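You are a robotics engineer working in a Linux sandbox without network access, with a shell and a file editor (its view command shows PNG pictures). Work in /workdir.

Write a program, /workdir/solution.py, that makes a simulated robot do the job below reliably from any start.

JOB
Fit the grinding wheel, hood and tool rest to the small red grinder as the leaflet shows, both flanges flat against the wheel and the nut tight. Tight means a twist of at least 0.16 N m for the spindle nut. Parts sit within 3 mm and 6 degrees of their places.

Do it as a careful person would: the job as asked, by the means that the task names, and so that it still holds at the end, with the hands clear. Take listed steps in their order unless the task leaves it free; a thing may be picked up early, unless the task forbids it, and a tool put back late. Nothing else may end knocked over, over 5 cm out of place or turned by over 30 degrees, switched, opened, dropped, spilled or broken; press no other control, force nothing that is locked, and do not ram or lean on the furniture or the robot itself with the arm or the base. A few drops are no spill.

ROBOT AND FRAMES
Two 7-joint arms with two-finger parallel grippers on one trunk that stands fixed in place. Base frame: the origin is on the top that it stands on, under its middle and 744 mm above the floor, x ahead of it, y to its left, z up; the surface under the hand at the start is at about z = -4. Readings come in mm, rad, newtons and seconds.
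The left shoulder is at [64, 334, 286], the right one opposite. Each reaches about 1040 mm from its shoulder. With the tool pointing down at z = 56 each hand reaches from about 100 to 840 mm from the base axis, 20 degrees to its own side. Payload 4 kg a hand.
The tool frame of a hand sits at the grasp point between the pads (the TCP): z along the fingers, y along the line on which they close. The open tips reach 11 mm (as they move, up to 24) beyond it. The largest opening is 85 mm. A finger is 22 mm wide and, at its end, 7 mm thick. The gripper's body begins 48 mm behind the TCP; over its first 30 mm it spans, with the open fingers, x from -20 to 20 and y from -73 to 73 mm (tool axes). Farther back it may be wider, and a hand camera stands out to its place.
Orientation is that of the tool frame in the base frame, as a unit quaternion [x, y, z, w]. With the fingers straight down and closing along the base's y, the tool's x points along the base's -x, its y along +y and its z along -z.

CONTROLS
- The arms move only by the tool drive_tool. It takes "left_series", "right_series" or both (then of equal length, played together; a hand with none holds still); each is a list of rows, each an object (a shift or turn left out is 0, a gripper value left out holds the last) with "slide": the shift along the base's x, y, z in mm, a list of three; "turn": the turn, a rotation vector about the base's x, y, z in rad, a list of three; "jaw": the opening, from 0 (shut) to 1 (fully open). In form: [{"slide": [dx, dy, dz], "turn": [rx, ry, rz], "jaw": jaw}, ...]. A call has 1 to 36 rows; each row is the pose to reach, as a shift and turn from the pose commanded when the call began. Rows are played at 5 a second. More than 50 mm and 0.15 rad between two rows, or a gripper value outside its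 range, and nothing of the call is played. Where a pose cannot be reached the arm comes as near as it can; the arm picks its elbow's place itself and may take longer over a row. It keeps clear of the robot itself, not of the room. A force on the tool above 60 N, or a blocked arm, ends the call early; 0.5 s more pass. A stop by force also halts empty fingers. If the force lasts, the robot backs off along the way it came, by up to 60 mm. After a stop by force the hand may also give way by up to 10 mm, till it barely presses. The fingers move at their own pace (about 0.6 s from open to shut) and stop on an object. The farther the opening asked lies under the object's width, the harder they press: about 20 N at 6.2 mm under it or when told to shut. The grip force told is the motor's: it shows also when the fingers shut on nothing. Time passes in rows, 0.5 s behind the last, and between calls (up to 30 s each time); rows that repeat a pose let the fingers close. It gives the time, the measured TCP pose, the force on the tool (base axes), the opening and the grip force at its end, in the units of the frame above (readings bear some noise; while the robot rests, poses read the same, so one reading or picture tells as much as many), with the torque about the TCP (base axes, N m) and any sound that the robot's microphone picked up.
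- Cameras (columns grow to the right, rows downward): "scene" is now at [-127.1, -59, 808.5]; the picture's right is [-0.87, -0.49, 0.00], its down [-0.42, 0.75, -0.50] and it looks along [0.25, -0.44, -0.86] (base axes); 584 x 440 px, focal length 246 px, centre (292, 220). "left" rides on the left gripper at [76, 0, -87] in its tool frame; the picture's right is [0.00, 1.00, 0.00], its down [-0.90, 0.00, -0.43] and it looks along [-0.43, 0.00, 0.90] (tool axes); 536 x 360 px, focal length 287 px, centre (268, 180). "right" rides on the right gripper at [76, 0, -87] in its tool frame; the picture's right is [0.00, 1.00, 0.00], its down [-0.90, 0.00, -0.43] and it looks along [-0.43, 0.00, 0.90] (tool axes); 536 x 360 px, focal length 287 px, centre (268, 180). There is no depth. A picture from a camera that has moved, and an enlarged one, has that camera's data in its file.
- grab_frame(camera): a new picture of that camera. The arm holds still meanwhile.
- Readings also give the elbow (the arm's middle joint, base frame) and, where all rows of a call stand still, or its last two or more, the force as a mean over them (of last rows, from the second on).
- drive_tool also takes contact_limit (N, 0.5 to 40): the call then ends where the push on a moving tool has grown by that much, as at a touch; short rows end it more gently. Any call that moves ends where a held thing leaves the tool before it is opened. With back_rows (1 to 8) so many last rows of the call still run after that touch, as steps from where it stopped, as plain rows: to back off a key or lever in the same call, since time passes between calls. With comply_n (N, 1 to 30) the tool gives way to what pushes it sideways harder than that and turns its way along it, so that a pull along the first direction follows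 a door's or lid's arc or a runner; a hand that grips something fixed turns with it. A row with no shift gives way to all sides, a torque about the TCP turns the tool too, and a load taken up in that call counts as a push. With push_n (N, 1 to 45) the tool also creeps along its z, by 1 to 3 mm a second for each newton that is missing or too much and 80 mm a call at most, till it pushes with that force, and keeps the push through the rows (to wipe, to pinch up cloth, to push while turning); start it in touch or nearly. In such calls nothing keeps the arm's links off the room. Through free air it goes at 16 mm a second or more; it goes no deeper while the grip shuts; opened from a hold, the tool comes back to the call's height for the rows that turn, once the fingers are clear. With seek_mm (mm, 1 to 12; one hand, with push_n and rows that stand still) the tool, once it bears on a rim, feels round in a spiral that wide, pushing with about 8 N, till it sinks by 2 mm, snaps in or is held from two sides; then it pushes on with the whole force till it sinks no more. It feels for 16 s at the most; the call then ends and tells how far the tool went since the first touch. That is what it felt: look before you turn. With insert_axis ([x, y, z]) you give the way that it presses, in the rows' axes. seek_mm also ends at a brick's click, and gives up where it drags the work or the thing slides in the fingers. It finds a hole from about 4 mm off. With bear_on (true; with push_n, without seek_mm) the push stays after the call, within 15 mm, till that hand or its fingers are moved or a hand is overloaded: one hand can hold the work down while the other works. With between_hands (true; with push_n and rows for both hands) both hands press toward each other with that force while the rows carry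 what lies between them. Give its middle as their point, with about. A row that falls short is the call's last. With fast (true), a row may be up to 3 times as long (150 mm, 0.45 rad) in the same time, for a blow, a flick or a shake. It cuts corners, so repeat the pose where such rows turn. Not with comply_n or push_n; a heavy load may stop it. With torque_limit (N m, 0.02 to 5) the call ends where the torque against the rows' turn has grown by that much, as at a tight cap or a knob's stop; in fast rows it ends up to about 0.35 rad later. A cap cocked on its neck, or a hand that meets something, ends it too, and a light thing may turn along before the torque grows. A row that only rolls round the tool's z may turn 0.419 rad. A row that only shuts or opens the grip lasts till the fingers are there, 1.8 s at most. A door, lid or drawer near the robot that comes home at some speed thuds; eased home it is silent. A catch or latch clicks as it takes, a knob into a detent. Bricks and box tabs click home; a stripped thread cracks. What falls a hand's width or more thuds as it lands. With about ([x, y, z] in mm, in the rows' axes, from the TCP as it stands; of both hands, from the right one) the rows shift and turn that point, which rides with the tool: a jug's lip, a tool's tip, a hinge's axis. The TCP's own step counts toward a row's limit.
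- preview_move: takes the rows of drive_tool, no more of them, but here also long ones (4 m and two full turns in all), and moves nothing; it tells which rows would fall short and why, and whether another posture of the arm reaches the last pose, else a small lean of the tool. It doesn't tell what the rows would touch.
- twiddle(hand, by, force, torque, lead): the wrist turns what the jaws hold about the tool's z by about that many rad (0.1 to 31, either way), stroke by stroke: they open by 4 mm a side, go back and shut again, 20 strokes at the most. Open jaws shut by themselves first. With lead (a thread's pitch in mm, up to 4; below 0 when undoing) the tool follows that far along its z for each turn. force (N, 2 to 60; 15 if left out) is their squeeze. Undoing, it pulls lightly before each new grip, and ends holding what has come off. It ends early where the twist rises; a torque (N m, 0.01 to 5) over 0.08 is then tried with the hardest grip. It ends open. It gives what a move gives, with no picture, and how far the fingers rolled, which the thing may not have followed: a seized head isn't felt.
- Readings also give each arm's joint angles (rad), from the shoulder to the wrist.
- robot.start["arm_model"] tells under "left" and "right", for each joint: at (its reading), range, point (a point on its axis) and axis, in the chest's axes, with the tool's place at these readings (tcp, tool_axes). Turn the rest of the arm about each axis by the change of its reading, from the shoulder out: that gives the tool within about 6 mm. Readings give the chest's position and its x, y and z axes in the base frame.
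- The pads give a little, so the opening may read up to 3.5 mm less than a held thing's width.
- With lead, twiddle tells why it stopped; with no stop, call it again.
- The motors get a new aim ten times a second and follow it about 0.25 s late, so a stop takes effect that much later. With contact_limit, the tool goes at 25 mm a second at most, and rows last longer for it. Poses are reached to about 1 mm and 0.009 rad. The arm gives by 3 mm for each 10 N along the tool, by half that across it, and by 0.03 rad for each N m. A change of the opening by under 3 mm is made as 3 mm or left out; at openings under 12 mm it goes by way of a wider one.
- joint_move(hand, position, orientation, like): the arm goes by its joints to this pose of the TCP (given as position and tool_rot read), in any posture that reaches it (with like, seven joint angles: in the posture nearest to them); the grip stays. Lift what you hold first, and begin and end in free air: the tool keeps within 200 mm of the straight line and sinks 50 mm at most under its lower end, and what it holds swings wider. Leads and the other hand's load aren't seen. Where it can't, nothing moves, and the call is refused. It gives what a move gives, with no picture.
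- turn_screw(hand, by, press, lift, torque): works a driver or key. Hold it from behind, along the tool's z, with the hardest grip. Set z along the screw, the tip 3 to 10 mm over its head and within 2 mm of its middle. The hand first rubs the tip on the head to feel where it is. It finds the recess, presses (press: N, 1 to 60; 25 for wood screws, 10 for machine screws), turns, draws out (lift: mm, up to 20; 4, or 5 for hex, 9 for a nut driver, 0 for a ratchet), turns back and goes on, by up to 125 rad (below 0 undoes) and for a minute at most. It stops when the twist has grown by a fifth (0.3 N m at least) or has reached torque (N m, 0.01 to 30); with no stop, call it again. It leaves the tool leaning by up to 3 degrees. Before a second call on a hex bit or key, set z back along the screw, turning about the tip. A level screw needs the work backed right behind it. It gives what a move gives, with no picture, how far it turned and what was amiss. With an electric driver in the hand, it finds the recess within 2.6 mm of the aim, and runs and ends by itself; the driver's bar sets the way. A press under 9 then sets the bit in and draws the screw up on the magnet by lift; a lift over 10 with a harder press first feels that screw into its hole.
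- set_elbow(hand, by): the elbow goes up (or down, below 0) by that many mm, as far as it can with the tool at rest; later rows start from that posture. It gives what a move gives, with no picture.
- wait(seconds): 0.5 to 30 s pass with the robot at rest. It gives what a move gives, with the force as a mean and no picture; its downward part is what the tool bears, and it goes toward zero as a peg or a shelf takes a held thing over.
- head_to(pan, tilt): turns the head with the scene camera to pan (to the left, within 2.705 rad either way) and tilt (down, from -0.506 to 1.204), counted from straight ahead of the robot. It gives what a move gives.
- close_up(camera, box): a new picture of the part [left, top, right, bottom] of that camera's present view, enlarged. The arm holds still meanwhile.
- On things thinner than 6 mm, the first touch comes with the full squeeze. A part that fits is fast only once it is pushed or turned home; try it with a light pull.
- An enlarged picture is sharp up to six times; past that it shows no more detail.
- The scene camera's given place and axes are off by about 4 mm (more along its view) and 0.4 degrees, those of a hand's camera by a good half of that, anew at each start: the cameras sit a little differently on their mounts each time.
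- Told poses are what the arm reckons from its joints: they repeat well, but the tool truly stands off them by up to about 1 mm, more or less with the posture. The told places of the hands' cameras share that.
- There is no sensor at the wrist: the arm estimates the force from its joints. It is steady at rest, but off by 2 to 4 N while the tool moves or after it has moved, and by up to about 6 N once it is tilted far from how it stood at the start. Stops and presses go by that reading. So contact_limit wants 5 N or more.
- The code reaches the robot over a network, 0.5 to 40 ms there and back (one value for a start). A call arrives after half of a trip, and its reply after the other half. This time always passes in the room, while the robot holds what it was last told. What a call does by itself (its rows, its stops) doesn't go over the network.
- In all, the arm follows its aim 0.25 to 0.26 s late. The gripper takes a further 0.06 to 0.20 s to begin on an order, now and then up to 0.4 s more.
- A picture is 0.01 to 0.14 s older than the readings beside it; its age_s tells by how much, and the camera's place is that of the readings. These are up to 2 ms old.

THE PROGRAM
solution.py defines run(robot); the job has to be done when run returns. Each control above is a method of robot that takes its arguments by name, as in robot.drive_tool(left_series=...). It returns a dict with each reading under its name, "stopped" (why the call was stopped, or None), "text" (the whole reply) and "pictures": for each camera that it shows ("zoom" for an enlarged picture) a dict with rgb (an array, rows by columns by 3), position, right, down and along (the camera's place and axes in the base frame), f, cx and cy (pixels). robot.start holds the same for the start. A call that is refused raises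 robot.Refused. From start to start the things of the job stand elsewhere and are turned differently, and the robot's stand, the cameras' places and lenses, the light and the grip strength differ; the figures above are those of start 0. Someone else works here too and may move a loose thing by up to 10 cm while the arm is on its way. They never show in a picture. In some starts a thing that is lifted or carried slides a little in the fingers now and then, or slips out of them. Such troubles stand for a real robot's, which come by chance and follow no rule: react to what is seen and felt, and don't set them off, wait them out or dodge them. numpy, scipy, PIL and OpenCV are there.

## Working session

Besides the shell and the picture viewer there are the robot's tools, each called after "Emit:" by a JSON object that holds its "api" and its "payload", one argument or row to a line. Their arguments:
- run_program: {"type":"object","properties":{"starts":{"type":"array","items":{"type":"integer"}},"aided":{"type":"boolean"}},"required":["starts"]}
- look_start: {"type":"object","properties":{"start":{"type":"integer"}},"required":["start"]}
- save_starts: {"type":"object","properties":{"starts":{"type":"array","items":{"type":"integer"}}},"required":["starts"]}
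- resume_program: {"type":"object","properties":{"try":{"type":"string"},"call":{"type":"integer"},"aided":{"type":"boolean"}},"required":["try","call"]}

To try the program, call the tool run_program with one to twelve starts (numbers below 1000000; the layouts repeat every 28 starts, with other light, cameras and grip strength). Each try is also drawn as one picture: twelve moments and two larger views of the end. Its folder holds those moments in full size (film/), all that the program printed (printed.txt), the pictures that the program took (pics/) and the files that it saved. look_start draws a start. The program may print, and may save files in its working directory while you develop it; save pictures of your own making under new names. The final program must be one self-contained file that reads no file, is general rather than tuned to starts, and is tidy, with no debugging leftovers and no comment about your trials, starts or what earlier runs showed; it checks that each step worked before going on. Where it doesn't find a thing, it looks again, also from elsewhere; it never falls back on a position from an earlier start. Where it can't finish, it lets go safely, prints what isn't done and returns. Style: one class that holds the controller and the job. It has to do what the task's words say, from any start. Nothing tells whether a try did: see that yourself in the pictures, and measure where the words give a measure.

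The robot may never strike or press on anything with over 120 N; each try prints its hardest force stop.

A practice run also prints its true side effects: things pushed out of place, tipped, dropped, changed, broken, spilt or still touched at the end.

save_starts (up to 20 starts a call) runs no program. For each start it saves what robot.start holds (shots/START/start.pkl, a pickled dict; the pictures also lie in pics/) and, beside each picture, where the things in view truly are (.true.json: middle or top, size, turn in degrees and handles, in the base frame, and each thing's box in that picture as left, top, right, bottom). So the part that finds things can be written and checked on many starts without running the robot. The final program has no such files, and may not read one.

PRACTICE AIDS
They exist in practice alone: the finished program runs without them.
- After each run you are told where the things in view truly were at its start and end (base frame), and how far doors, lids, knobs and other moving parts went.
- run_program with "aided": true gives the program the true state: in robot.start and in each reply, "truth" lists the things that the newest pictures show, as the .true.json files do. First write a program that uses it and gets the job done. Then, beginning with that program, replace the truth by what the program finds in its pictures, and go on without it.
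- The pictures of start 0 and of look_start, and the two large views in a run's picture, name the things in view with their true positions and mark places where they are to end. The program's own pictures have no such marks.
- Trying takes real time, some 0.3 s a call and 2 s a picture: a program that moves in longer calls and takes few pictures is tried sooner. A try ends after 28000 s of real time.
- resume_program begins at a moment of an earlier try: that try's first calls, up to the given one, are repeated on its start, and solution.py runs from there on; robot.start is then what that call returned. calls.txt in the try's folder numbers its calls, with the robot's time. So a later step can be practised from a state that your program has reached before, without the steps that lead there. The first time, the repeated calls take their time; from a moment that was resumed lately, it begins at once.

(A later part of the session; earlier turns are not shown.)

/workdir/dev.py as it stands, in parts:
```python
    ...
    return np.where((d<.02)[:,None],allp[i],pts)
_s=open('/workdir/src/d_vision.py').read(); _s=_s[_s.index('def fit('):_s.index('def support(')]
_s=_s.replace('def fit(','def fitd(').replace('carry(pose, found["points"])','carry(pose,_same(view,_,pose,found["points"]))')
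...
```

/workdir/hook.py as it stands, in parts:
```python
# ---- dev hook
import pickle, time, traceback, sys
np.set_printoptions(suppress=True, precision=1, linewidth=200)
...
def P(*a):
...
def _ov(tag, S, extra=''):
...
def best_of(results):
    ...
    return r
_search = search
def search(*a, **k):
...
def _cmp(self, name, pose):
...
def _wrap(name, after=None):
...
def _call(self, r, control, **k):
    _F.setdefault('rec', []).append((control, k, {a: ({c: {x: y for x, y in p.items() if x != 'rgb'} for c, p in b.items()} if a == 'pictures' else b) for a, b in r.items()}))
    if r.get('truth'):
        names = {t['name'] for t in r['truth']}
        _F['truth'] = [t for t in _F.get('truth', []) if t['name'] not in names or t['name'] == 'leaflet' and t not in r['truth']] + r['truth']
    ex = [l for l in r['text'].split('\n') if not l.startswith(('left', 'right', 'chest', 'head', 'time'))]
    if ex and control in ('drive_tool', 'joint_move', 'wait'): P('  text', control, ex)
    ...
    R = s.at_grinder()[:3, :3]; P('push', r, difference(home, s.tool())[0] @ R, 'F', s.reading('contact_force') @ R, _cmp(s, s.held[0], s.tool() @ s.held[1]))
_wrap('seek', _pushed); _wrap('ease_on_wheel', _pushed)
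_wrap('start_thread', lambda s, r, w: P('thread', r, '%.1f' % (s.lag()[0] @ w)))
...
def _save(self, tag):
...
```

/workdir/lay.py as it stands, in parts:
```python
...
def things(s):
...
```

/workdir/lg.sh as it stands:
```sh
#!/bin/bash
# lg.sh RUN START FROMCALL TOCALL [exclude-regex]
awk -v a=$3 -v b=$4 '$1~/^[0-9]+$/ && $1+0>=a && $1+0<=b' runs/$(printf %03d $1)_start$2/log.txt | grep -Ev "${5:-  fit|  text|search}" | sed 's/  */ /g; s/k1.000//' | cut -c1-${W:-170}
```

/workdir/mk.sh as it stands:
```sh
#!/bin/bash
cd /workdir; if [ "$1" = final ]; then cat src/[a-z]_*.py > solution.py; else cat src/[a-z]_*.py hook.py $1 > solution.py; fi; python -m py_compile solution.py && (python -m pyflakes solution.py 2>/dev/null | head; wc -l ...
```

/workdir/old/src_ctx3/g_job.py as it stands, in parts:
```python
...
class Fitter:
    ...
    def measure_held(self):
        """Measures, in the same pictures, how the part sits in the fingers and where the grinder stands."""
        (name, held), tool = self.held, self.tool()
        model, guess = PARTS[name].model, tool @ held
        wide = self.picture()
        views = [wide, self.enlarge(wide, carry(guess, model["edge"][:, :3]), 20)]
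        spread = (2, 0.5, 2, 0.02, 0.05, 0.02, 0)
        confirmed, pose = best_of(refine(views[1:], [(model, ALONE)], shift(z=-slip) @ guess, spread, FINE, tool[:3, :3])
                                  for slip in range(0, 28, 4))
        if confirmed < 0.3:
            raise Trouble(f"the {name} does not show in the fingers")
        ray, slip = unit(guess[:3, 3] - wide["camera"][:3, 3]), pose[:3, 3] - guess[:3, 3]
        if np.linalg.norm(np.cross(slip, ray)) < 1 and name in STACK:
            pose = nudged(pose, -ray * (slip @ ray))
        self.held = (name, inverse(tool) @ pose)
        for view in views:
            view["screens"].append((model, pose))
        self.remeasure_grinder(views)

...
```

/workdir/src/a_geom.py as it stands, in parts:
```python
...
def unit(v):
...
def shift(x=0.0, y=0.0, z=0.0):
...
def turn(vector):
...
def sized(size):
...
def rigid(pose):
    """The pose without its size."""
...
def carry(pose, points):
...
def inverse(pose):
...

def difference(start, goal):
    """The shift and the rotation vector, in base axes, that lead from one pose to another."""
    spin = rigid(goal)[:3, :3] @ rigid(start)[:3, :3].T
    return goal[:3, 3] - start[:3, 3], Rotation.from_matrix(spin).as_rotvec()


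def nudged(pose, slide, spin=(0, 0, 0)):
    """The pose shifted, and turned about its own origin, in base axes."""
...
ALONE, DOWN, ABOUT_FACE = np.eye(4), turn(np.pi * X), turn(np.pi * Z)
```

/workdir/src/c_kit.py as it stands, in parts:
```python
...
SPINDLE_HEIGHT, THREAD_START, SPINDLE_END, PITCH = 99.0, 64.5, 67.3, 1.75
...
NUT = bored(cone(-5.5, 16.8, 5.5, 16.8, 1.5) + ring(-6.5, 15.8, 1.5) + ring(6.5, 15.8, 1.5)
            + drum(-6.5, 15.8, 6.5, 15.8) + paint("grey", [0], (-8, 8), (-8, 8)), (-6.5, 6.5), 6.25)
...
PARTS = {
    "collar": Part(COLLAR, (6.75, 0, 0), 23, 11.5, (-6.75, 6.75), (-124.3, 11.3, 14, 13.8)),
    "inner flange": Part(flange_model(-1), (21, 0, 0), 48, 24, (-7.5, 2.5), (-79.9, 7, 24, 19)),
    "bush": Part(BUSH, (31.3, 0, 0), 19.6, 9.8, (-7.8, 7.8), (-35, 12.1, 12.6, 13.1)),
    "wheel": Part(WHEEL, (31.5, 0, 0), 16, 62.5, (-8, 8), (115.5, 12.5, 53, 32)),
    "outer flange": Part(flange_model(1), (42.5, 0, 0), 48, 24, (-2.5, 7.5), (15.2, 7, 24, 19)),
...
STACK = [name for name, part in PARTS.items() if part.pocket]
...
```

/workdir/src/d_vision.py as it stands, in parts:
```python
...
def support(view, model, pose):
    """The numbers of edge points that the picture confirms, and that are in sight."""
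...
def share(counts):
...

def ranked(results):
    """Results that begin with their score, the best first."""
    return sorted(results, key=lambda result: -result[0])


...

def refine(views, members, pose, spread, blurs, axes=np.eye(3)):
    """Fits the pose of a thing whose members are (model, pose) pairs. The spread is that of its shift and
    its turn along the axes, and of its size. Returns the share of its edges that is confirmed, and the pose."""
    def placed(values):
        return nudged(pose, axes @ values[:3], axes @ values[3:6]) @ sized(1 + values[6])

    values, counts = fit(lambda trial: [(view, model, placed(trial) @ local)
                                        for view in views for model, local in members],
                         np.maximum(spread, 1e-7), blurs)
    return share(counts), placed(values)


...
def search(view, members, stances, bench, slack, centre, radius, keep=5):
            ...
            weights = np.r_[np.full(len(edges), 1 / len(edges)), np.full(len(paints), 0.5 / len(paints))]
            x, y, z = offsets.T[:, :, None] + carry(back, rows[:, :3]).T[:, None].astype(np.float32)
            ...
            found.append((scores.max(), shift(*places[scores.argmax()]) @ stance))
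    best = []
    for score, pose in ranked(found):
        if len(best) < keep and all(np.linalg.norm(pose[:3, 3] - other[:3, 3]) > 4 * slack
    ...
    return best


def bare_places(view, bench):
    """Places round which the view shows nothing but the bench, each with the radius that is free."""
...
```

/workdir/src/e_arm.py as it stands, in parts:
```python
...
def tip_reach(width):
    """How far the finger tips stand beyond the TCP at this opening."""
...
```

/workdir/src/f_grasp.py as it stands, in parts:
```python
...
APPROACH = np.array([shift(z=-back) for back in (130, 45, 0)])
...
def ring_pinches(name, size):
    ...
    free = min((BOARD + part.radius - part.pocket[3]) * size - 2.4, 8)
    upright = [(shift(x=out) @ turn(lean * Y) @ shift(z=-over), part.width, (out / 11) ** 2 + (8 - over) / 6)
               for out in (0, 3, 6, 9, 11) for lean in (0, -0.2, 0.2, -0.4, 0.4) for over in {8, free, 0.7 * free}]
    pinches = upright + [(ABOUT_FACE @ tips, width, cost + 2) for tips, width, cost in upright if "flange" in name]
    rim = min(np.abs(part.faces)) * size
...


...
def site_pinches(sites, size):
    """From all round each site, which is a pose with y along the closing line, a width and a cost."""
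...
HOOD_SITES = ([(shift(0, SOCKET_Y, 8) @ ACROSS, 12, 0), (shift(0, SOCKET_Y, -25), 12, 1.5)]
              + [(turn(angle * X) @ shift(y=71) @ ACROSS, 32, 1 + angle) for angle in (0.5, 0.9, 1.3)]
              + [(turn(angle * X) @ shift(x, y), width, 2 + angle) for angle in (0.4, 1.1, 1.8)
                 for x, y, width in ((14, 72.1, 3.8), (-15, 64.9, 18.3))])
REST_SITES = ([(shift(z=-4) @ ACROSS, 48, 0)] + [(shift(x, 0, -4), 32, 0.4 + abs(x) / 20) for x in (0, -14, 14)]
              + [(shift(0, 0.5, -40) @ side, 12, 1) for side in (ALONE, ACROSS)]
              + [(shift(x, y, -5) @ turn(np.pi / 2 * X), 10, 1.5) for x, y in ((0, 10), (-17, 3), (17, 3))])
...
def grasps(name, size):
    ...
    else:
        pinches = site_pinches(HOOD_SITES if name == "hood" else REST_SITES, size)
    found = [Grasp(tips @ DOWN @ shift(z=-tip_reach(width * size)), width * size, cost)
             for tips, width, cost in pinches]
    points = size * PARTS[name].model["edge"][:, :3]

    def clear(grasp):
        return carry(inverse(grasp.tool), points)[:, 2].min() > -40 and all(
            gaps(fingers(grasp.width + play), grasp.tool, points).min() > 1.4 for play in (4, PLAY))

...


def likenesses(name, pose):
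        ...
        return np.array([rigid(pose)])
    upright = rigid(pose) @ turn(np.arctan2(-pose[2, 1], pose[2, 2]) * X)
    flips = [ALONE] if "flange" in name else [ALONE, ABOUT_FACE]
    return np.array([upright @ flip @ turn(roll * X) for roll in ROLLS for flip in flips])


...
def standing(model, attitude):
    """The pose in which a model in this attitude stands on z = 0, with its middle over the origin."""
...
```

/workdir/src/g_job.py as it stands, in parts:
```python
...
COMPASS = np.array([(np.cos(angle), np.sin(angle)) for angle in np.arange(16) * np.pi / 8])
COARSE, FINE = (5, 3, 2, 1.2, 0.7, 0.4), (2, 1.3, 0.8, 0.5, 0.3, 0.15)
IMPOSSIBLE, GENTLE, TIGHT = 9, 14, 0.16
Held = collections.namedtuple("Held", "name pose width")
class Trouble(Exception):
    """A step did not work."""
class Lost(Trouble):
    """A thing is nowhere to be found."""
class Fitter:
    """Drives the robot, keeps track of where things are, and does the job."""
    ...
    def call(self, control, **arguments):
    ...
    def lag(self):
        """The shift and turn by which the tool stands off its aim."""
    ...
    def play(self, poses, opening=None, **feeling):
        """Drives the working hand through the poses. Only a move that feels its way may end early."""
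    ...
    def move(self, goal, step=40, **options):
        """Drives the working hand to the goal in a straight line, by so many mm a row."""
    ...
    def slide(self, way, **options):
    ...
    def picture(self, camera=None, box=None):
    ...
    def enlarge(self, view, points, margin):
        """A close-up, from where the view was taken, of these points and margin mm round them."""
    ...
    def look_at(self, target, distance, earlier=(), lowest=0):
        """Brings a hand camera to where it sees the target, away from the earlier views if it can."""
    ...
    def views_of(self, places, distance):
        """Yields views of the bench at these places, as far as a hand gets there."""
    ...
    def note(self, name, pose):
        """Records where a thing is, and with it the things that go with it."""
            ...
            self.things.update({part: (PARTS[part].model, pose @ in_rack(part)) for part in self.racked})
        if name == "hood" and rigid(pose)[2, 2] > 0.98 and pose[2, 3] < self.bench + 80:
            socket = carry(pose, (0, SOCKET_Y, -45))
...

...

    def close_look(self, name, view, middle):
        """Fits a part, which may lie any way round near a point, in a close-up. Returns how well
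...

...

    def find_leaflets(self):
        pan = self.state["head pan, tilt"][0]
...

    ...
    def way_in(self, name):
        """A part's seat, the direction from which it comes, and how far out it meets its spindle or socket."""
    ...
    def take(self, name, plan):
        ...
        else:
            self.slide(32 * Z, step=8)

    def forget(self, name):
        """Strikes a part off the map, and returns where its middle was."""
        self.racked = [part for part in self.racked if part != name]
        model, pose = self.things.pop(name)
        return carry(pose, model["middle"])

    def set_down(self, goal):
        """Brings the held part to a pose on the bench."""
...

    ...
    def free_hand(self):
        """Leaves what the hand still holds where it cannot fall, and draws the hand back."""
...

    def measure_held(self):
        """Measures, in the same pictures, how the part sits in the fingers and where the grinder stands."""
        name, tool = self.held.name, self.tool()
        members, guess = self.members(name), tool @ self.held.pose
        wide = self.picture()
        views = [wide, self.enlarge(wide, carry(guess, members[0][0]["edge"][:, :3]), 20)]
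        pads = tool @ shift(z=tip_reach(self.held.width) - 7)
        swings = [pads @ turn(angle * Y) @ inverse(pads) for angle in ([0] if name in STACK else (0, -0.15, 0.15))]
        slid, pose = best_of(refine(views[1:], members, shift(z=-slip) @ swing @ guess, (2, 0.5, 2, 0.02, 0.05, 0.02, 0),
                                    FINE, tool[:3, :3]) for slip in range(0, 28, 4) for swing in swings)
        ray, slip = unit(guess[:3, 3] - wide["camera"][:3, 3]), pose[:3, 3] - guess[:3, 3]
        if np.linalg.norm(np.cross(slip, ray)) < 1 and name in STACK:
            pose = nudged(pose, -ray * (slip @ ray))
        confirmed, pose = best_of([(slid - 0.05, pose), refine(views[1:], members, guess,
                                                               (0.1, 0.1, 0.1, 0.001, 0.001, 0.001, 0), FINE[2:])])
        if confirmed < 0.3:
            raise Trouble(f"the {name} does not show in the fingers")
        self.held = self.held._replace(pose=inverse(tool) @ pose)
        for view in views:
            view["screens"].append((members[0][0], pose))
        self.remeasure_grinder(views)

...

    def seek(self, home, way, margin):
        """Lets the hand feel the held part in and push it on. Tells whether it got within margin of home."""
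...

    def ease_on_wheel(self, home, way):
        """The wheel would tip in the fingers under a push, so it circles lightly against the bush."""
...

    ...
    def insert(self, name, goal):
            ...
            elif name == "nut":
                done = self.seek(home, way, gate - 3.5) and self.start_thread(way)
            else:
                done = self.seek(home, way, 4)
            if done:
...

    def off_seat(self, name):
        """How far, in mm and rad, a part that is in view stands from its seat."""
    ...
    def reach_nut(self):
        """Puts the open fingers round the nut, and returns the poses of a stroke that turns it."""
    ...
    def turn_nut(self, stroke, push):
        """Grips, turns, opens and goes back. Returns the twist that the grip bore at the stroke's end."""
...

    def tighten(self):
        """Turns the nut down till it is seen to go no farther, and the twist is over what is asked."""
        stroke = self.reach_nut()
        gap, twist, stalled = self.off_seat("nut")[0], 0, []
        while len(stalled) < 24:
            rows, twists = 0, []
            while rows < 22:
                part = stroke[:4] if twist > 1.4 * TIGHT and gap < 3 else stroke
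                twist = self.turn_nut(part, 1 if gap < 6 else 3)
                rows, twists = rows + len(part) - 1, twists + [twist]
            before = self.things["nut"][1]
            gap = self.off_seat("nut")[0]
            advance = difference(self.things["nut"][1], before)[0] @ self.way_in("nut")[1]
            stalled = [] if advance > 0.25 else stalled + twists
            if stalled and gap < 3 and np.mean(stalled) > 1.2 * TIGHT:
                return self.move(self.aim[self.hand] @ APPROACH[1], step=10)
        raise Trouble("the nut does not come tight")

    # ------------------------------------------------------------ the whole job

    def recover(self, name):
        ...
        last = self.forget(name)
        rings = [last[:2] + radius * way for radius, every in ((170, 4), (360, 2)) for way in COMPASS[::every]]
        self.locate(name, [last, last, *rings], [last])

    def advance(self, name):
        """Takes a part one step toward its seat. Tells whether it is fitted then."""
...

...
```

```bash
cd /workdir && cat > ed.py <<'E'
class F:
    def __init__(s,p): s.p='/workdir/'+p; s.s=open(s.p).read()
    def __enter__(s): return s
    def __exit__(s,*e):
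        if e[0] is None: open(s.p,'w').write(s.s)
    def r(s,a,b):
        assert s.s.count(a)==1,(s.s.count(a),a); s.s=s.s.replace(a,b)
    def swap(s,a,b,new):
        i=s.s.index(a); j=s.s.index(b,i) if b else len(s.s); s.s=s.s[:i]+new+s.s[j:]
E
python - <<'E'
from ed import F
with F('src/f_grasp.py') as f:
    f.r('''        return carry(inverse(grasp.tool), points)[:, 2].min() > -40 and all(
''','''        x, _, z = carry(inverse(grasp.tool), points).T
        return (z > -42 - (np.abs(x) - 45).clip(0)).all() and all(
''')
    f.r('''        pinches = site_pinches(HOOD_SITES if name == "hood" else REST_SITES, size)
''','''        pinches = site_pinches(HOOD_SITES if name == "hood" else REST_SITES, size)
    if name == "hood":  # its shell would hide the peg from a camera on that side
        pinches = [(tips, width, cost + (tips[1, 0] < 0)) for tips, width, cost in pinches]
''')
with F('src/d_vision.py') as f:
    f.r('''def ranked(''','''def evidence(views, model, pose):
    """How much the views speak for a pose: the more edges in sight and confirmed, the more."""
    return sum(np.dot(support(view, model, pose), (1, -0.4)) for view in views)


def ranked(''')
with F('src/g_job.py') as f:
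    f.swap('    def close_look(','    def find_leaflets(','''    def close_look(self, name, view, rough):
        """Fits a part in a close-up; it lies near the first of the rough poses, but any way round.
        Returns how well the best pose is confirmed, the close-up and the likely poses."""
        model, members = PARTS[name].model, self.members(name)
        middle, span = carry(rough[0], model["middle"]), np.linalg.norm(model["half"])
        zoom = self.enlarge(view, [middle], 1.1 * span + 10)
        stances = [shift(z=middle[2]) @ turn(angle * Z) @ attitude @ sized(self.size) @ shift(*-model["middle"])
                   for attitude in attitudes(name, tumbled=True) for angle in np.arange(16) * np.pi / 8]
        guesses = search(zoom, members, stances, middle[2], span / 12, middle, 0.4 * span + 3, keep=10)
        poses = [refine([zoom], members, guess, (5, 5, 10, 0.2, 0.2, 0.2, 0), np.geomspace(span / 12, 0.25, 7))[1]
                 for guess in rough[:6] + [guess for _, guess in guesses]]
        poses = distinct(((evidence([zoom], model, pose), pose) for pose in poses), 6, np.inf)
        return share(support(zoom, model, poses[0][1])), zoom, [pose for _, pose in poses]

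    def locate(self, name, places, likely=()):
        """Looks for a part round each of the places in turn, and measures it from two sides."""
        model, members = PARTS[name].model, self.members(name)
        span = np.linalg.norm(model["half"])
        distance = min(12 * span + 30, 440)
        stances = [shift(z=self.bench + 5) @ turn(angle * Z) @ sized(self.size) @ standing(model, attitude)
                   for attitude in attitudes(name) for angle in np.arange(0, 2 * np.pi, 2 / np.sqrt(span))]
        for view, centre in self.views_of(places, distance):
            guesses = search(view, members, stances, self.bench, 0.43 * np.sqrt(span), centre, 0.75 * distance, 40)
            guesses, looks = [*likely, *(pose for _, pose in guesses)], []
            while guesses and len(looks) < 6 and all(look[0] < 0.7 for look in looks):
                middles = np.array([carry(pose, model["middle"]) for pose in guesses])
                near = np.linalg.norm(middles - middles[0], axis=1) < 0.6 * span
                looks.append(self.close_look(name, view, list(itertools.compress(guesses, near))))
                guesses = list(itertools.compress(guesses, ~near))
            for confirmed, zoom, poses in ranked(looks)[:2]:
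                if confirmed > 0.45:
                    middle, ray = carry(poses[0], model["middle"]), unit(poses[0][:3, 3] - view["camera"][:3, 3])
                    both = [zoom, self.enlarge(self.look_at(middle, 200 + span, [view]), [middle], 1.1 * span + 20)]
                    pose = max((refine(both, members, nudged(pose, depth * ray), (5, 5, 10, 0.1, 0.1, 0.1, 0),
                                       np.geomspace(3, 0.25, 6))[1] for pose in poses for depth in (-10, 0, 10)),
                               key=functools.partial(evidence, both, model))
                    if min(share(support(picture, model, pose)) for picture in both) > 0.45:
                        return self.note(name, pose)
            likely = ()
        raise Lost(f"the {name} is not to be found")

''')
    f.swap('    def measure_held(','        if confirmed < 0.3:\n            raise Trouble(f"the {name} does not show','''    def measure_held(self):
        """Measures, in the same pictures, how the part has slid or swung in the fingers and where the grinder is."""
        name, tool = self.held.name, self.tool()
        model, guess = PARTS[name].model, tool @ self.held.pose
        wide = self.picture()
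        views = [wide, self.enlarge(wide, carry(guess, model["edge"][:, :3]), 20)]
        pads = tool @ shift(z=tip_reach(self.held.width) - 7) @ turn(np.arctan2(-tool[2, 0], -tool[2, 2]) * Y)
        members = [(model, inverse(pads) @ guess)]
        slid = best_of(refine(views[1:], members, pads @ shift(z=slip) @ turn(swing * Y),
                              (0.05, 0.3, 2, 0.01, 0.05, 0.005, 0.01), FINE, pads[:3, :3])
                       for slip in range(0, 28, 4) for swing in ([0] if name in STACK else (0, -0.15, 0.15)))
        firm = refine(views[1:], members, pads, (0.03, 0.3, 0.03, 0.005, 0.0005, 0.002, 0.01), FINE[2:], pads[:3, :3])
        confirmed, moved = slid if slid[0] > firm[0] + 0.05 else firm
        pose = rigid(moved) @ members[0][1]
''')
    f.r("append((members[0][0], pose))","append((model, pose))")
    f.swap('    def seek(','    def ease_on_wheel(','''    def push_home(self, home, way, margin):
        """Pushes the held part on, and lets the hand feel round where it catches.
        Tells whether it got within margin of home."""
        def short():
            return difference(home, self.tool())[0] @ way

        for _ in range(5):
            self.slide((margin - 3 - short()) * way, step=2, contact_limit=9)
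            self.move(nudged(self.tool(), -5 * way), step=2)
            if short() > margin and self.lag()[0] @ way > 2.2:
                self.play([self.tool()] * 5, push_n=10, seek_mm=5, insert_axis=(-way).tolist())
            if short() < margin:
                return True
        return False

''')
    f.r("self.seek(home, way, gate - 3.5) and","self.push_home(home, way, gate - 4.5) and")
    f.r("self.seek(home, way, 4)","self.push_home(home, way, 3)")
    f.r("            self.slide(32 * Z, step=8)\n","            self.slide(32 * (unit(pose[:3, 2]) if name == \"hood\" and upright(pose) else Z), step=8)\n")
    f.r('rigid(pose)[2, 2] > 0.98 and','upright(pose) and')
    f.swap('    def forget(','    def set_down(','''    def forget(self, name):
        """Strikes a part off the map, and returns its last pose."""
        self.racked = [part for part in self.racked if part != name]
        return self.things.pop(name)[1]

''')
    f.swap('        rings = [last[:2]','    def advance(','''        middle = carry(last, PARTS[name].model["middle"])[:2]
        rings = [middle + radius * way for radius, every in ((170, 4), (360, 2)) for way in COMPASS[::every]]
        self.locate(name, [middle, middle, *rings], [last])

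''')
    f.swap('    def tighten(','    # ------------------------------------------------------------ the whole job','''    def tighten(self):
        """Turns the nut down till it is seen to go no farther, and the twist is over what is asked."""
        stroke = self.reach_nut()
        gap, advance, stalled = self.off_seat("nut")[0], PITCH, []
        while len(stalled) < 5:
            rows, twists = 0, []
            while rows < 22:
                part = stroke[:4 + len(twists)] if gap < 3 and (stalled or max(twists, default=0) > 0.25) else stroke
                twists.append(self.turn_nut(part, 1 if gap < 6 else 3))
                rows += len(part) - 1
            before = self.things["nut"][1]
            gap = self.off_seat("nut")[0]
            advance = difference(self.things["nut"][1], before)[0] @ self.way_in("nut")[1]
            stalled = [] if advance > 0.35 else [*stalled, twists]
            if len(stalled) > 1 and gap < 3 and np.percentile(np.hstack(stalled), 67) > 1.25 * TIGHT:
                return self.move(self.aim[self.hand] @ APPROACH[1], step=10)
        raise Trouble("the nut does not come tight")

''')
    f.r("gap, advance, stalled = self.off_seat(\"nut\")[0], PITCH, []","gap, stalled = self.off_seat(\"nut\")[0], []")
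with F('src/d_vision.py') as f:
    f.swap('    best = []\n','def bare_places','''    return distinct(found, keep, 4 * slack)


''')
    f.r('''def refine(''','''def distinct(results, keep, apart):
    """The best of some (score, pose) pairs, without those that lie near a better one and are turned like it."""
    best = []
    for score, pose in ranked(results):
        if len(best) < keep and all(np.linalg.norm(pose[:3, 3] - other[:3, 3]) > apart
                                    or np.linalg.norm(pose[:3, :3] - other[:3, :3]) > 0.6 for _, other in best):
            best.append((score, pose))
    return best


def refine(''')
with F('src/a_geom.py') as f:
    f.r('''def difference(''','''def upright(pose):
    return rigid(pose)[2, 2] > 0.98


def difference(''')
with F('src/f_grasp.py') as f:
    f.r("    upright = rigid(pose) @","    level = rigid(pose) @"); f.r("[upright @ flip","[level @ flip")
    f.r("    upright = [(shift","    square = [(shift"); f.r("               for out in (0, 3, 6, 9, 11)","              for out in (0, 3, 6, 9, 11)")
    f.r("pinches = upright + [(ABOUT_FACE @ tips, width, cost + 2) for tips, width, cost in upright if","pinches = square + [(ABOUT_FACE @ tips, width, cost + 2) for tips, width, cost in square if")
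with F('src/e_arm.py') as f:
    f.s=f.s.replace('upright','facing')
with F('hook.py') as f:
    f.r("_wrap('seek', _pushed)","_wrap('push_home', _pushed)")
    f.r("_search = search","""def max(*a, **k):
    r = _max(*a, **k); fr = sys._getframe(1)
    if k and fr.f_code.co_name == 'locate':
        L = fr.f_locals; _ov('locate_' + L['name'], [(v, L['model'], r) for v in L['both']], str(['%.2f' % share(support(v, L['model'], r)) for v in L['both']]) + _cmp(0, L['name'], r))
    return r
_search = search""")
    f.r("import pickle, time, traceback, sys","import pickle, time, traceback, sys, builtins\n_max = builtins.max")
    f.r("or t['name'] == 'leaflet' and t not in r['truth']]","or t['name'] == 'leaflet' and t not in r['truth']]")
E
cat > tmp/drop.py <<'E'
import random
_play = Fitter.play; _D = {'done': {}, 'rows': None}
def _drop_play(self, poses, opening=None, **k):
    n = self.held and self.held.name
    if not n: _D['rows'] = None
    elif n in DROPS and _D['done'].get(n, 0) < 1 and not k:
        if _D['rows'] is None: _D['rows'] = random.randint(4, 22)
        if len(poses) > _D['rows']:
            i = _D['rows']; _D['done'][n] = 1; poses = poses[:i + 4]
            steps = [difference(self.aim[self.hand], p) for p in poses]
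            rows = [{'slide': s.tolist(), 'turn': t.tolist(), 'jaw': 0 if j < i else float(min(1, (self.held.width + 4) / 85))} for j, (s, t) in enumerate(steps)]
            rows += [rows[-1]] * 2 + [dict(rows[-1], jaw=0)]
            st = self.call('drive_tool', **{self.hand + '_series': rows})['stopped']
            self.aim[self.hand] = self.tool() if st else poses[-1]
            P('DROPPED', n, i, self.tool()[:3, 3]); _save(self, 'drop' + n)
            return _play(self, [self.aim[self.hand]])
        _D['rows'] -= len(poses)
    return _play(self, poses, opening, **k)
Fitter.play = _drop_play
_fp = Fitter.fit_part
def _fit_part(self, name):
    try: _fp(self, name)
    except Trouble as e:
        P('GIVEUP', name, e); _print('GIVEUP', name); self.free_hand(); self.held = None
Fitter.fit_part = _fit_part
def _quick(self): self.things['nut'] = (NUT, self.way_in('nut')[0]); raise Lost('skip tighten')
Fitter.tighten = _quick
_print = print
def print(*a): pass
DROPS = list(PARTS)
E
./mk.sh tmp/drop.py
```

```text
1670 solution.py
```

Emit:
{"api": "run_program", "payload": {
  "starts": [11,12],
  "aided": true
}}

```text
start 11: the program crashed; ended at 10 s after 5 calls; force stops 0; side effects: none; picture: runs/025_start11/film.png
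truly, at the start (base frame, mm): spacer collar middle [236.0, -33.0, 12.0], turned -9.0 degrees; wheel flange middle [230.0, -74.0, 24.0], turned 171.0 degrees; grinding wheel middle [201.0, -262.0, 61.0], turned -9.0 degrees; wheel flange middle [215.0, -169.0, 24.0], turned -9.0 degrees; tool rest middle [326.0, 397.0, 20.0], turned -29.0 degrees; wheel hood middle [184.0, 452.0, 61.0], turned -125.0 degrees; spindle nut middle [209.0, -209.0, 18.0], turned -9.0 degrees; leaflet middle [539.0, 83.0, 129.0], turned -93.0 degrees; wheel rack middle [218.0, -152.0, 7.0], turned -99.0 degrees; peg holder middle [202.0, 375.0, 8.0], turned -125.0 degrees
truly, at the end (base frame, mm): spacer collar middle [236.0, -33.0, 12.0], turned -9.0 degrees; wheel flange middle [230.0, -74.0, 24.0], turned 171.0 degrees; grinding wheel middle [201.0, -262.0, 61.0], turned -9.0 degrees; wheel flange middle [215.0, -169.0, 24.0], turned -9.0 degrees; tool rest middle [326.0, 397.0, 20.0], turned -29.0 degrees; wheel hood middle [184.0, 452.0, 61.0], turned -125.0 degrees; spindle nut middle [209.0, -209.0, 18.0], turned -9.0 degrees; leaflet middle [539.0, 83.0, 129.0], turned -93.0 degrees; peg holder middle [202.0, 375.0, 8.0], turned -125.0 degrees
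Traceback (most recent call last):
  File "solution.py", line 1632, in run
    try: _run(robot)
         ~~~~^^^^^^^
  File "solution.py", line 1524, in run
    Fitter(robot).work()
    ~~~~~~~~~~~~~~~~~~^^
  File "solution.py", line 1513, in work
    self.survey()
    ~~~~~~~~~~~^^
  File "solution.py", line 1163, in survey
    self.park()
    ~~~~~~~~~^^
  File "solution.py", line 903, in park
    self.by_joints(base @ shift(z=UPPER_ARM) @ turn(0.3 * Y) @ shift(z=FOREARM) @ turn(1.8 * Y)
    ~~~~~~~~~~~~~~^^^^^^^^^^^^^^^^^^^^^^^^^^^^^^^^^^^^^^^^^^^^^^^^^^^^^^^^^^^^^^^^^^^^^^^^^^^^^
  File "solution.py", line 1588, in g
    if after: after(self, r, *a, **k)
              ~~~~~^^^^^^^^^^^^^^^^^^
  File "solution.py", line 1601, in <lambda>
    _wrap('by_joints', lambda s, r, g, j: P('  jm', s.hand, sys._getframe(2).f_code.co_name, g[:3, 3], j, s.reading('joint angles') * JOINT_SIGNS[s.hand]))
                                          ~^^^^^^^^^^^^^^^^^^^^^^^^^^^^^^^^^^^^^^^^^^^^^^^^^^^^^^^^^^^^^^^^^^^^^^^^^^^^^^^^^^^^^^^^^^^^^^^^^^^^^^^^^^^^^^^
  File "solution.py", line 1533, in P
    print('%4d %5.0f' % (len(_F.get('rec', [])), _F['self'].state['time_s'] if _F['self'] else 0), *a, file=_log, flush=True)
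    ~~~~~^^^^^^^^^^^^^^^^^^^^^^^^^^^^^^^^^^^^^^^^^^^^^^^^^^^^^^^^^^^^^^^^^^^^^^^^^^^^^^^^^^^^^^^^^^^^^^^^^^^^^^^^^^^^^^^^^^^^
TypeError: print() got an unexpected keyword argument 'file'

During handling of the above exception, another exception occurred:

Traceback (most recent call last):
  File "solution.py", line 1634, in run
    P(traceback.format_exc()); print(traceback.format_exc()[-100:])
    ~^^^^^^^^^^^^^^^^^^^^^^^^
  File "solution.py", line 1533, in P
    print('%4d %5.0f' % (len(_F.get('rec', [])), _F['self'].state['time_s'] if _F['self'] else 0), *a, file=_log, flush=True)
    ~~~~~^^^^^^^^^^^^^^^^^^^^^^^^^^^^^^^^^^^^^^^^^^^^^^^^^^^^^^^^^^^^^^^^^^^^^^^^^^^^^^^^^^^^^^^^^^^^^^^^^^^^^^^^^^^^^^^^^^^^
TypeError: print() got an unexpected keyword argument 'file'

start 12: the program crashed; ended at 10 s after 5 calls; force stops 0; side effects: none; picture: runs/025_start12/film.png
truly, at the start (base frame, mm): spacer collar middle [265.0, 46.0, 20.0], turned -24.0 degrees; wheel flange middle [248.0, 9.0, 32.0], turned 156.0 degrees; reducing bush middle [230.0, -32.0, 19.0], turned -24.0 degrees; grinding wheel middle [170.0, -163.0, 69.0], turned -24.0 degrees; wheel flange middle [209.0, -78.0, 32.0], turned -24.0 degrees; tool rest middle [313.0, 488.0, 38.0], turned -124.0 degrees; wheel hood middle [190.0, 509.0, 69.0], turned -51.0 degrees; spindle nut middle [192.0, -115.0, 25.0], turned -24.0 degrees; leaflet middle [498.0, 151.0, 130.0], turned -93.0 degrees; peg holder middle [269.0, 505.0, 16.0], turned -51.0 degrees; wheel rack middle [216.0, -63.0, 15.0], turned -114.0 degrees; burnt clutch shoe middle [291.0, 682.0, 10.0], turned -82.0 degrees; burnt clutch shoe middle [289.0, 757.0, 10.0], turned -89.0 degrees; relined clutch shoe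 middle [147.0, 677.0, 9.0], turned -93.0 degrees; relined clutch shoe middle [288.0, 831.0, 9.0], turned -102.0 degrees; relined clutch shoe middle [144.0, 752.0, 9.0], turned -84.0 degrees
truly, at the end (base frame, mm): spacer collar middle [265.0, 46.0, 20.0], turned -24.0 degrees; wheel flange middle [248.0, 9.0, 32.0], turned 156.0 degrees; reducing bush middle [230.0, -32.0, 19.0], turned -24.0 degrees; grinding wheel middle [170.0, -163.0, 69.0], turned -24.0 degrees; wheel flange middle [209.0, -78.0, 32.0], turned -24.0 degrees; tool rest middle [313.0, 488.0, 38.0], turned -124.0 degrees; wheel hood middle [190.0, 509.0, 69.0], turned -51.0 degrees; spindle nut middle [192.0, -115.0, 25.0], turned -24.0 degrees; peg holder middle [269.0, 505.0, 16.0], turned -51.0 degrees; burnt clutch shoe middle [291.0, 682.0, 10.0], turned -82.0 degrees; burnt clutch shoe middle [289.0, 757.0, 10.0], turned -89.0 degrees; relined clutch shoe middle [147.0, 677.0, 9.0], turned -93.0 degrees; relined clutch shoe middle [288.0, 831.0, 9.0], turned -102.0 degrees; relined clutch shoe middle [144.0, 752.0, 9.0], turned -84.0 degrees
Traceback (most recent call last):
  File "solution.py", line 1632, in run
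    try: _run(robot)
         ~~~~^^^^^^^
  File "solution.py", line 1524, in run
    Fitter(robot).work()
    ~~~~~~~~~~~~~~~~~~^^
  File "solution.py", line 1513, in work
    self.survey()
    ~~~~~~~~~~~^^
  File "solution.py", line 1163, in survey
    self.park()
    ~~~~~~~~~^^
  File "solution.py", line 903, in park
    self.by_joints(base @ shift(z=UPPER_ARM) @ turn(0.3 * Y) @ shift(z=FOREARM) @ turn(1.8 * Y)
    ~~~~~~~~~~~~~~^^^^^^^^^^^^^^^^^^^^^^^^^^^^^^^^^^^^^^^^^^^^^^^^^^^^^^^^^^^^^^^^^^^^^^^^^^^^^
  File "solution.py", line 1588, in g
    if after: after(self, r, *a, **k)
              ~~~~~^^^^^^^^^^^^^^^^^^
  File "solution.py", line 1601, in <lambda>
    _wrap('by_joints', lambda s, r, g, j: P('  jm', s.hand, sys._getframe(2).f_code.co_name, g[:3, 3], j, s.reading('joint angles') * JOINT_SIGNS[s.hand]))
                                          ~^^^^^^^^^^^^^^^^^^^^^^^^^^^^^^^^^^^^^^^^^^^^^^^^^^^^^^^^^^^^^^^^^^^^^^^^^^^^^^^^^^^^^^^^^^^^^^^^^^^^^^^^^^^^^^^
  File "solution.py", line 1533, in P
    print('%4d %5.0f' % (len(_F.get('rec', [])), _F['self'].state['time_s'] if _F['self'] else 0), *a, file=_log, flush=True)
    ~~~~~^^^^^^^^^^^^^^^^^^^^^^^^^^^^^^^^^^^^^^^^^^^^^^^^^^^^^^^^^^^^^^^^^^^^^^^^^^^^^^^^^^^^^^^^^^^^^^^^^^^^^^^^^^^^^^^^^^^^
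TypeError: print() got an unexpected keyword argument 'file'

During handling of the above exception, another exception occurred:

Traceback (most recent call last):
  File "solution.py", line 1634, in run
    P(traceback.format_exc()); print(traceback.format_exc()[-100:])
    ~^^^^^^^^^^^^^^^^^^^^^^^^
  File "solution.py", line 1533, in P
    print('%4d %5.0f' % (len(_F.get('rec', [])), _F['self'].state['time_s'] if _F['self'] else 0), *a, file=_log, flush=True)
    ~~~~~^^^^^^^^^^^^^^^^^^^^^^^^^^^^^^^^^^^^^^^^^^^^^^^^^^^^^^^^^^^^^^^^^^^^^^^^^^^^^^^^^^^^^^^^^^^^^^^^^^^^^^^^^^^^^^^^^^^^
TypeError: print() got an unexpected keyword argument 'file'
```

```bash
cd /workdir && sed -i "s/^    print('%4d %5.0f'/    builtins.print('%4d %5.0f'/; s/; print(traceback.format_exc()\[-100:\])/; builtins.print(traceback.format_exc()[-100:])/" hook.py && ./mk.sh tmp/drop.py
```

```text
1670 solution.py
```

Emit:
{"api": "run_program", "payload": {
  "starts": [11],
  "aided": true
}}

```text
start 11: the program ran to its end; ended at 193 s after 125 calls; force stops 0; side effects: none; picture: runs/026_start11/film.png
truly, at the start (base frame, mm): spacer collar middle [236.0, -33.0, 12.0], turned -9.0 degrees; wheel flange middle [230.0, -74.0, 24.0], turned 171.0 degrees; grinding wheel middle [201.0, -262.0, 61.0], turned -9.0 degrees; wheel flange middle [215.0, -169.0, 24.0], turned -9.0 degrees; tool rest middle [326.0, 397.0, 20.0], turned -29.0 degrees; wheel hood middle [184.0, 452.0, 61.0], turned -125.0 degrees; spindle nut middle [209.0, -209.0, 18.0], turned -9.0 degrees; leaflet middle [539.0, 83.0, 129.0], turned -93.0 degrees; wheel rack middle [218.0, -152.0, 7.0], turned -99.0 degrees; peg holder middle [202.0, 375.0, 8.0], turned -125.0 degrees
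truly, at the end (base frame, mm): spacer collar middle [256.0, 0.0, 3.0], turned -1.0 degrees; wheel flange middle [230.0, -74.0, 24.0], turned 171.0 degrees; reducing bush middle [223.0, -119.0, 11.0], turned -9.0 degrees; grinding wheel middle [201.0, -262.0, 61.0], turned -9.0 degrees; wheel flange middle [215.0, -169.0, 24.0], turned -9.0 degrees; tool rest middle [326.0, 397.0, 20.0], turned -29.0 degrees; wheel hood middle [184.0, 452.0, 61.0], turned -125.0 degrees; spindle nut middle [209.0, -209.0, 18.0], turned -9.0 degrees; wheel rack middle [218.0, -152.0, 7.0], turned -99.0 degrees; leaflet middle [539.0, 83.0, 129.0], turned -93.0 degrees; peg holder middle [202.0, 375.0, 8.0], turned -125.0 degrees
_pickle.PicklingError: Can't pickle <class '<run_path>.Held'>: import of module '<run_path>' failed
```

```bash
cd /workdir && python - <<'E'
from ed import F
with F('hook.py') as f:
    f.r("if k not in ('robot', 'state')}","if k not in ('robot', 'state')}; d['held'] = d['held'] and tuple(d['held'])")
with F('rs.py') as f:
    f.r("self.robot, self.state = robot, robot.start","self.robot, self.state = robot, robot.start; self.held = self.held and Held(*self.held)")
E
./mk.sh tmp/drop.py; W=165 ./lg.sh 26 11 44 999 '  text|travel|  jm|sight|leaflet|note grinder|OFF nut|held|push True'
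```

```text
1670 solution.py
 45 56 search 5.2s ['0.68', '0.57', '0.53', '0.51', '0.51']
 46 56 search 1.8s ['0.68', '0.65', '0.65', '0.65', '0.63']
 46 56 fit 18 close_hood share 0.84 222 [164.4 466. 52. ] y-125.0 t0.6 k0.958 f695 ERR [-1.4 1.2 0.5] true [184.0, 452.0, 61.0] yaw -125.0 tilt 3
 56 82 fit 19 locate_hood share 0.78 414 [164.2 467.6 50. ] y-125.5 t0.9 k0.958 f437 ['0.78', '0.76']ERR [-1.8 2.6 -1.5] true [184.0, 452.0, 61.0] yaw -125.0 tilt 3
 56 82 note hood [164.2 467.6 50. ] y-125.5 t0.9 k0.958 ERR [-1.8 2.6 -1.5] true [184.0, 452.0, 61.0] yaw -125.0 tilt 3
 60 87 search 4.6s ['0.50', '0.46', '0.45', '0.44', '0.42']
 61 87 search 0.6s ['0.38', '0.37', '0.35', '0.33', '0.32']
 61 87 fit 20 close_tool rest share 0.75 240 [121.8 364.6 52.3] y90.5 t21.6 k0.958 f1423 ERR [-212.7 -33.1 10.8] true [326.0, 397.0, 20.0] yaw -29.0 tilt 0
 66 96 fit 21 locate_tool rest share 0.41 264 [ 95.1 373.2 10.9] y179.7 t6.2 k0.958 f686 ['0.51', '0.31']ERR [-232.7 -25.5 -32.1] true [326.0, 397.0, 20.0] yaw -29.0
 70 102 search 4.2s ['0.54', '0.54', '0.53', '0.48', '0.45']
 71 102 search 0.6s ['0.75', '0.72', '0.71', '0.71', '0.67']
 71 102 fit 22 close_tool rest share 0.70 219 [324.9 396.6 40.9] y-29.7 t1.7 k0.958 f1433 ERR [-1.8 -0.6 -2.2] true [326.0, 397.0, 20.0] yaw -29.0 tilt 0
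 76 114 fit 23 locate_tool rest share 0.50 430 [325. 397.7 42.3] y-30.4 t3.0 k0.958 f683 ['0.40', '0.59']ERR [-1.2 -0.5 -0.8] true [326.0, 397.0, 20.0] yaw -29.0 til
 80 122 search 4.0s ['0.46', '0.43', '0.41', '0.41', '0.41']
 81 122 search 0.6s ['0.43', '0.42', '0.42', '0.42', '0.41']
 81 122 fit 24 close_tool rest share 0.43 214 [ 211.4 -259. 16.5] y60.2 t100.9 k0.958 f1433 ERR [-116.2 -678.6 0.9] true [326.0, 397.0, 20.0] yaw -29.0 tilt 0
 82 122 search 0.6s ['0.47', '0.46', '0.46', '0.46', '0.45']
 82 122 fit 25 close_tool rest share 0.44 290 [ 214.3 -203.1 31.8] y-178.2 t90.7 k0.958 f1423 ERR [-115.6 -622.8 12.1] true [326.0, 397.0, 20.0] yaw -29.0 tilt 0
 83 122 search 0.6s ['0.31', '0.29', '0.27', '0.27', '0.27']
 83 122 fit 26 close_tool rest share 0.66 246 [295.2 11.5 32.1] y-19.3 t40.9 k0.958 f1433 ERR [ -17. -379.1 -5.4] true [326.0, 397.0, 20.0] yaw -29.0 tilt 0
 84 122 search 0.5s ['0.29', '0.29', '0.28', '0.28', '0.27']
 84 122 fit 27 close_tool rest share 0.48 197 [347.5 66.4 -7.5] y-121.1 t108.7 k0.958 f1433 ERR [ 22.5 -308.7 -20.1] true [326.0, 397.0, 20.0] yaw -29.0 tilt 0
 85 122 search 0.6s ['0.40', '0.37', '0.36', '0.35', '0.35']
 85 122 fit 28 close_tool rest share 0.34 294 [ 173.3 -250.1 29.9] y0.8 t101.7 k0.958 f1433 ERR [-157.8 -669.1 14.6] true [326.0, 397.0, 20.0] yaw -29.0 tilt 0
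 86 122 search 0.6s ['0.36', '0.35', '0.33', '0.33', '0.33']
 86 122 fit 29 close_tool rest share 0.65 209 [320.7 10.7 29.5] y-7.5 t24.7 k0.958 f1433 ERR [ -1.2 -377.5 -11.4] true [326.0, 397.0, 20.0] yaw -29.0 tilt 0
 91 137 fit 30 locate_tool rest share 0.38 471 [293.8 8.9 38.6] y-17.2 t37.7 k0.958 f683 ['0.64', '0.08']ERR [ -19.9 -381.3 0.3] true [326.0, 397.0, 20.0] yaw -29.0 
 96 141 fit 31 locate_tool rest share 0.56 364 [325.2 20.9 4.5] y-4.5 t22.5 k0.958 f683 ['0.75', '0.29']ERR [ 0.2 -367.3 -36.8] true [326.0, 397.0, 20.0] yaw -29.0 t
 100 151 search 4.0s ['0.59', '0.53', '0.52', '0.47', '0.44']
 101 151 search 0.5s ['0.75', '0.74', '0.72', '0.67', '0.66']
 101 151 fit 32 close_tool rest share 0.71 237 [322.4 392.3 36.5] y-29.8 t2.2 k0.958 f1433 ERR [-4.1 -5.5 -6.6] true [326.0, 397.0, 20.0] yaw -29.0 tilt 0
 106 160 fit 33 locate_tool rest share 0.58 457 [323.8 398.1 44.1] y-30.2 t2.6 k0.958 f683 ['0.60', '0.55']ERR [-2.3 2.1 1. ] true [326.0, 397.0, 20.0] yaw -29.0 til
 106 160 note tool rest [323.8 398.1 44.1] y-30.2 t2.6 k0.958 ERR [-2.3 2.1 1. ] true [326.0, 397.0, 20.0] yaw -29.0 tilt 0
 110 170 search 2.9s ['0.70', '0.49', '0.34', '0.31', '0.25']
 110 170 fit 34 spot_rack share 0.61 1359 [ 218.2 -152.2 -5.1] y-98.9 t0.0 k0.958 f286 
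 111 170 fit 35 spot_rack share 0.62 1360 [ 218. -152.5 -5.1] y-98.9 t0.0 k0.958 f707 
 111 170 fit 36 spot_rack share 0.41 1197 [229.5 -91.9 -5.1] y78.7 t0.0 k0.958 f286 
 112 170 fit 37 spot_rack share 0.44 1188 [227.7 -91.2 -5.1] y81.1 t0.0 k0.958 f732 
 112 170 note rack [ 218. -152.5 -5.1] y-98.9 t0.0 k0.958 ERR [ 0. -0.5 3.2] true [218.0, -152.0, 7.0] yaw -99.0 tilt 0
 112 170 PLAN collar left final w22 c0.9 tips [-0.6 0. -2.8] z [-0.2 -0. -1. ] x [ 1. 0. -0.2] tilts 11 11
 125 193 DROPPED collar 3 [253.9 -17.6 110.4]
 125 193 Traceback (most recent call last):
 125 193 cpu 58
```

```bash
cd /workdir && python ov.py 26:11:20,23,26,29,22; W=165 ./lg.sh 26 11 0 76 '  text|  fit|  jm|search' | cut -c1-60
```

```text
 20 25 note leaflet 4 [532. 81.3 -4.9] y-92.4 t0.0 k1.037 ER
 20 25 note leaflet 5 [613.3 862. -7.7] y-94.0 t0.0 k1.037 E
 24 35 travel right [275.7 19. 358.7] tilt 0.36 [ 0.9 0. 0.2
 26 35 note grinder [260.9 71.7 95. ] y-94.2 t0.0 k0.943 
 29 41 travel right [223.3 18.3 217.1] tilt 0.36 [ 1.1 0.1 0
 31 41 note grinder [260. 70.8 94.6] y-94.2 t0.0 k0.936 
 34 45 travel right [290.2 70.6 215.2] tilt 0.24 [ 0.8 0.6 0
 36 45 note grinder [260.1 71.6 88.6] y-94.2 t0.0 k0.962 
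 39 51 travel right [257.6 -8. 208.7] tilt 0.24 [ 1. 0.2 -0.
 41 51 note grinder [260.9 71.6 89.7] y-94.3 t0.0 k0.958 
 44 56 travel right [264.2 306.7 341. ] tilt 0.47 [ 1.4 0.6 
 49 69 travel right [ 341.1 -105.2 405.5] tilt 0.00 [ 0.5 0.
 54 82 travel left [171.6 464.3 249.3] tilt 0.06 [ 0.4 -0.3 
 56 82 note hood [164.2 467.6 50. ] y-125.5 t0.9 k0.958 ERR 
 59 87 travel left [339.4 384. 357.5] tilt 0.36 [ 0.1 0.2 -0
 64 96 travel left [153.6 402.8 158.5] tilt 0.47 [ 0.5 0.2 0
 69 102 travel left [195.1 513.5 322.2] tilt 0.24 [ 0.7 -0.2
 74 114 travel left [325.4 396.1 157.3] tilt 0.06 [ 0.2 0.1 
```

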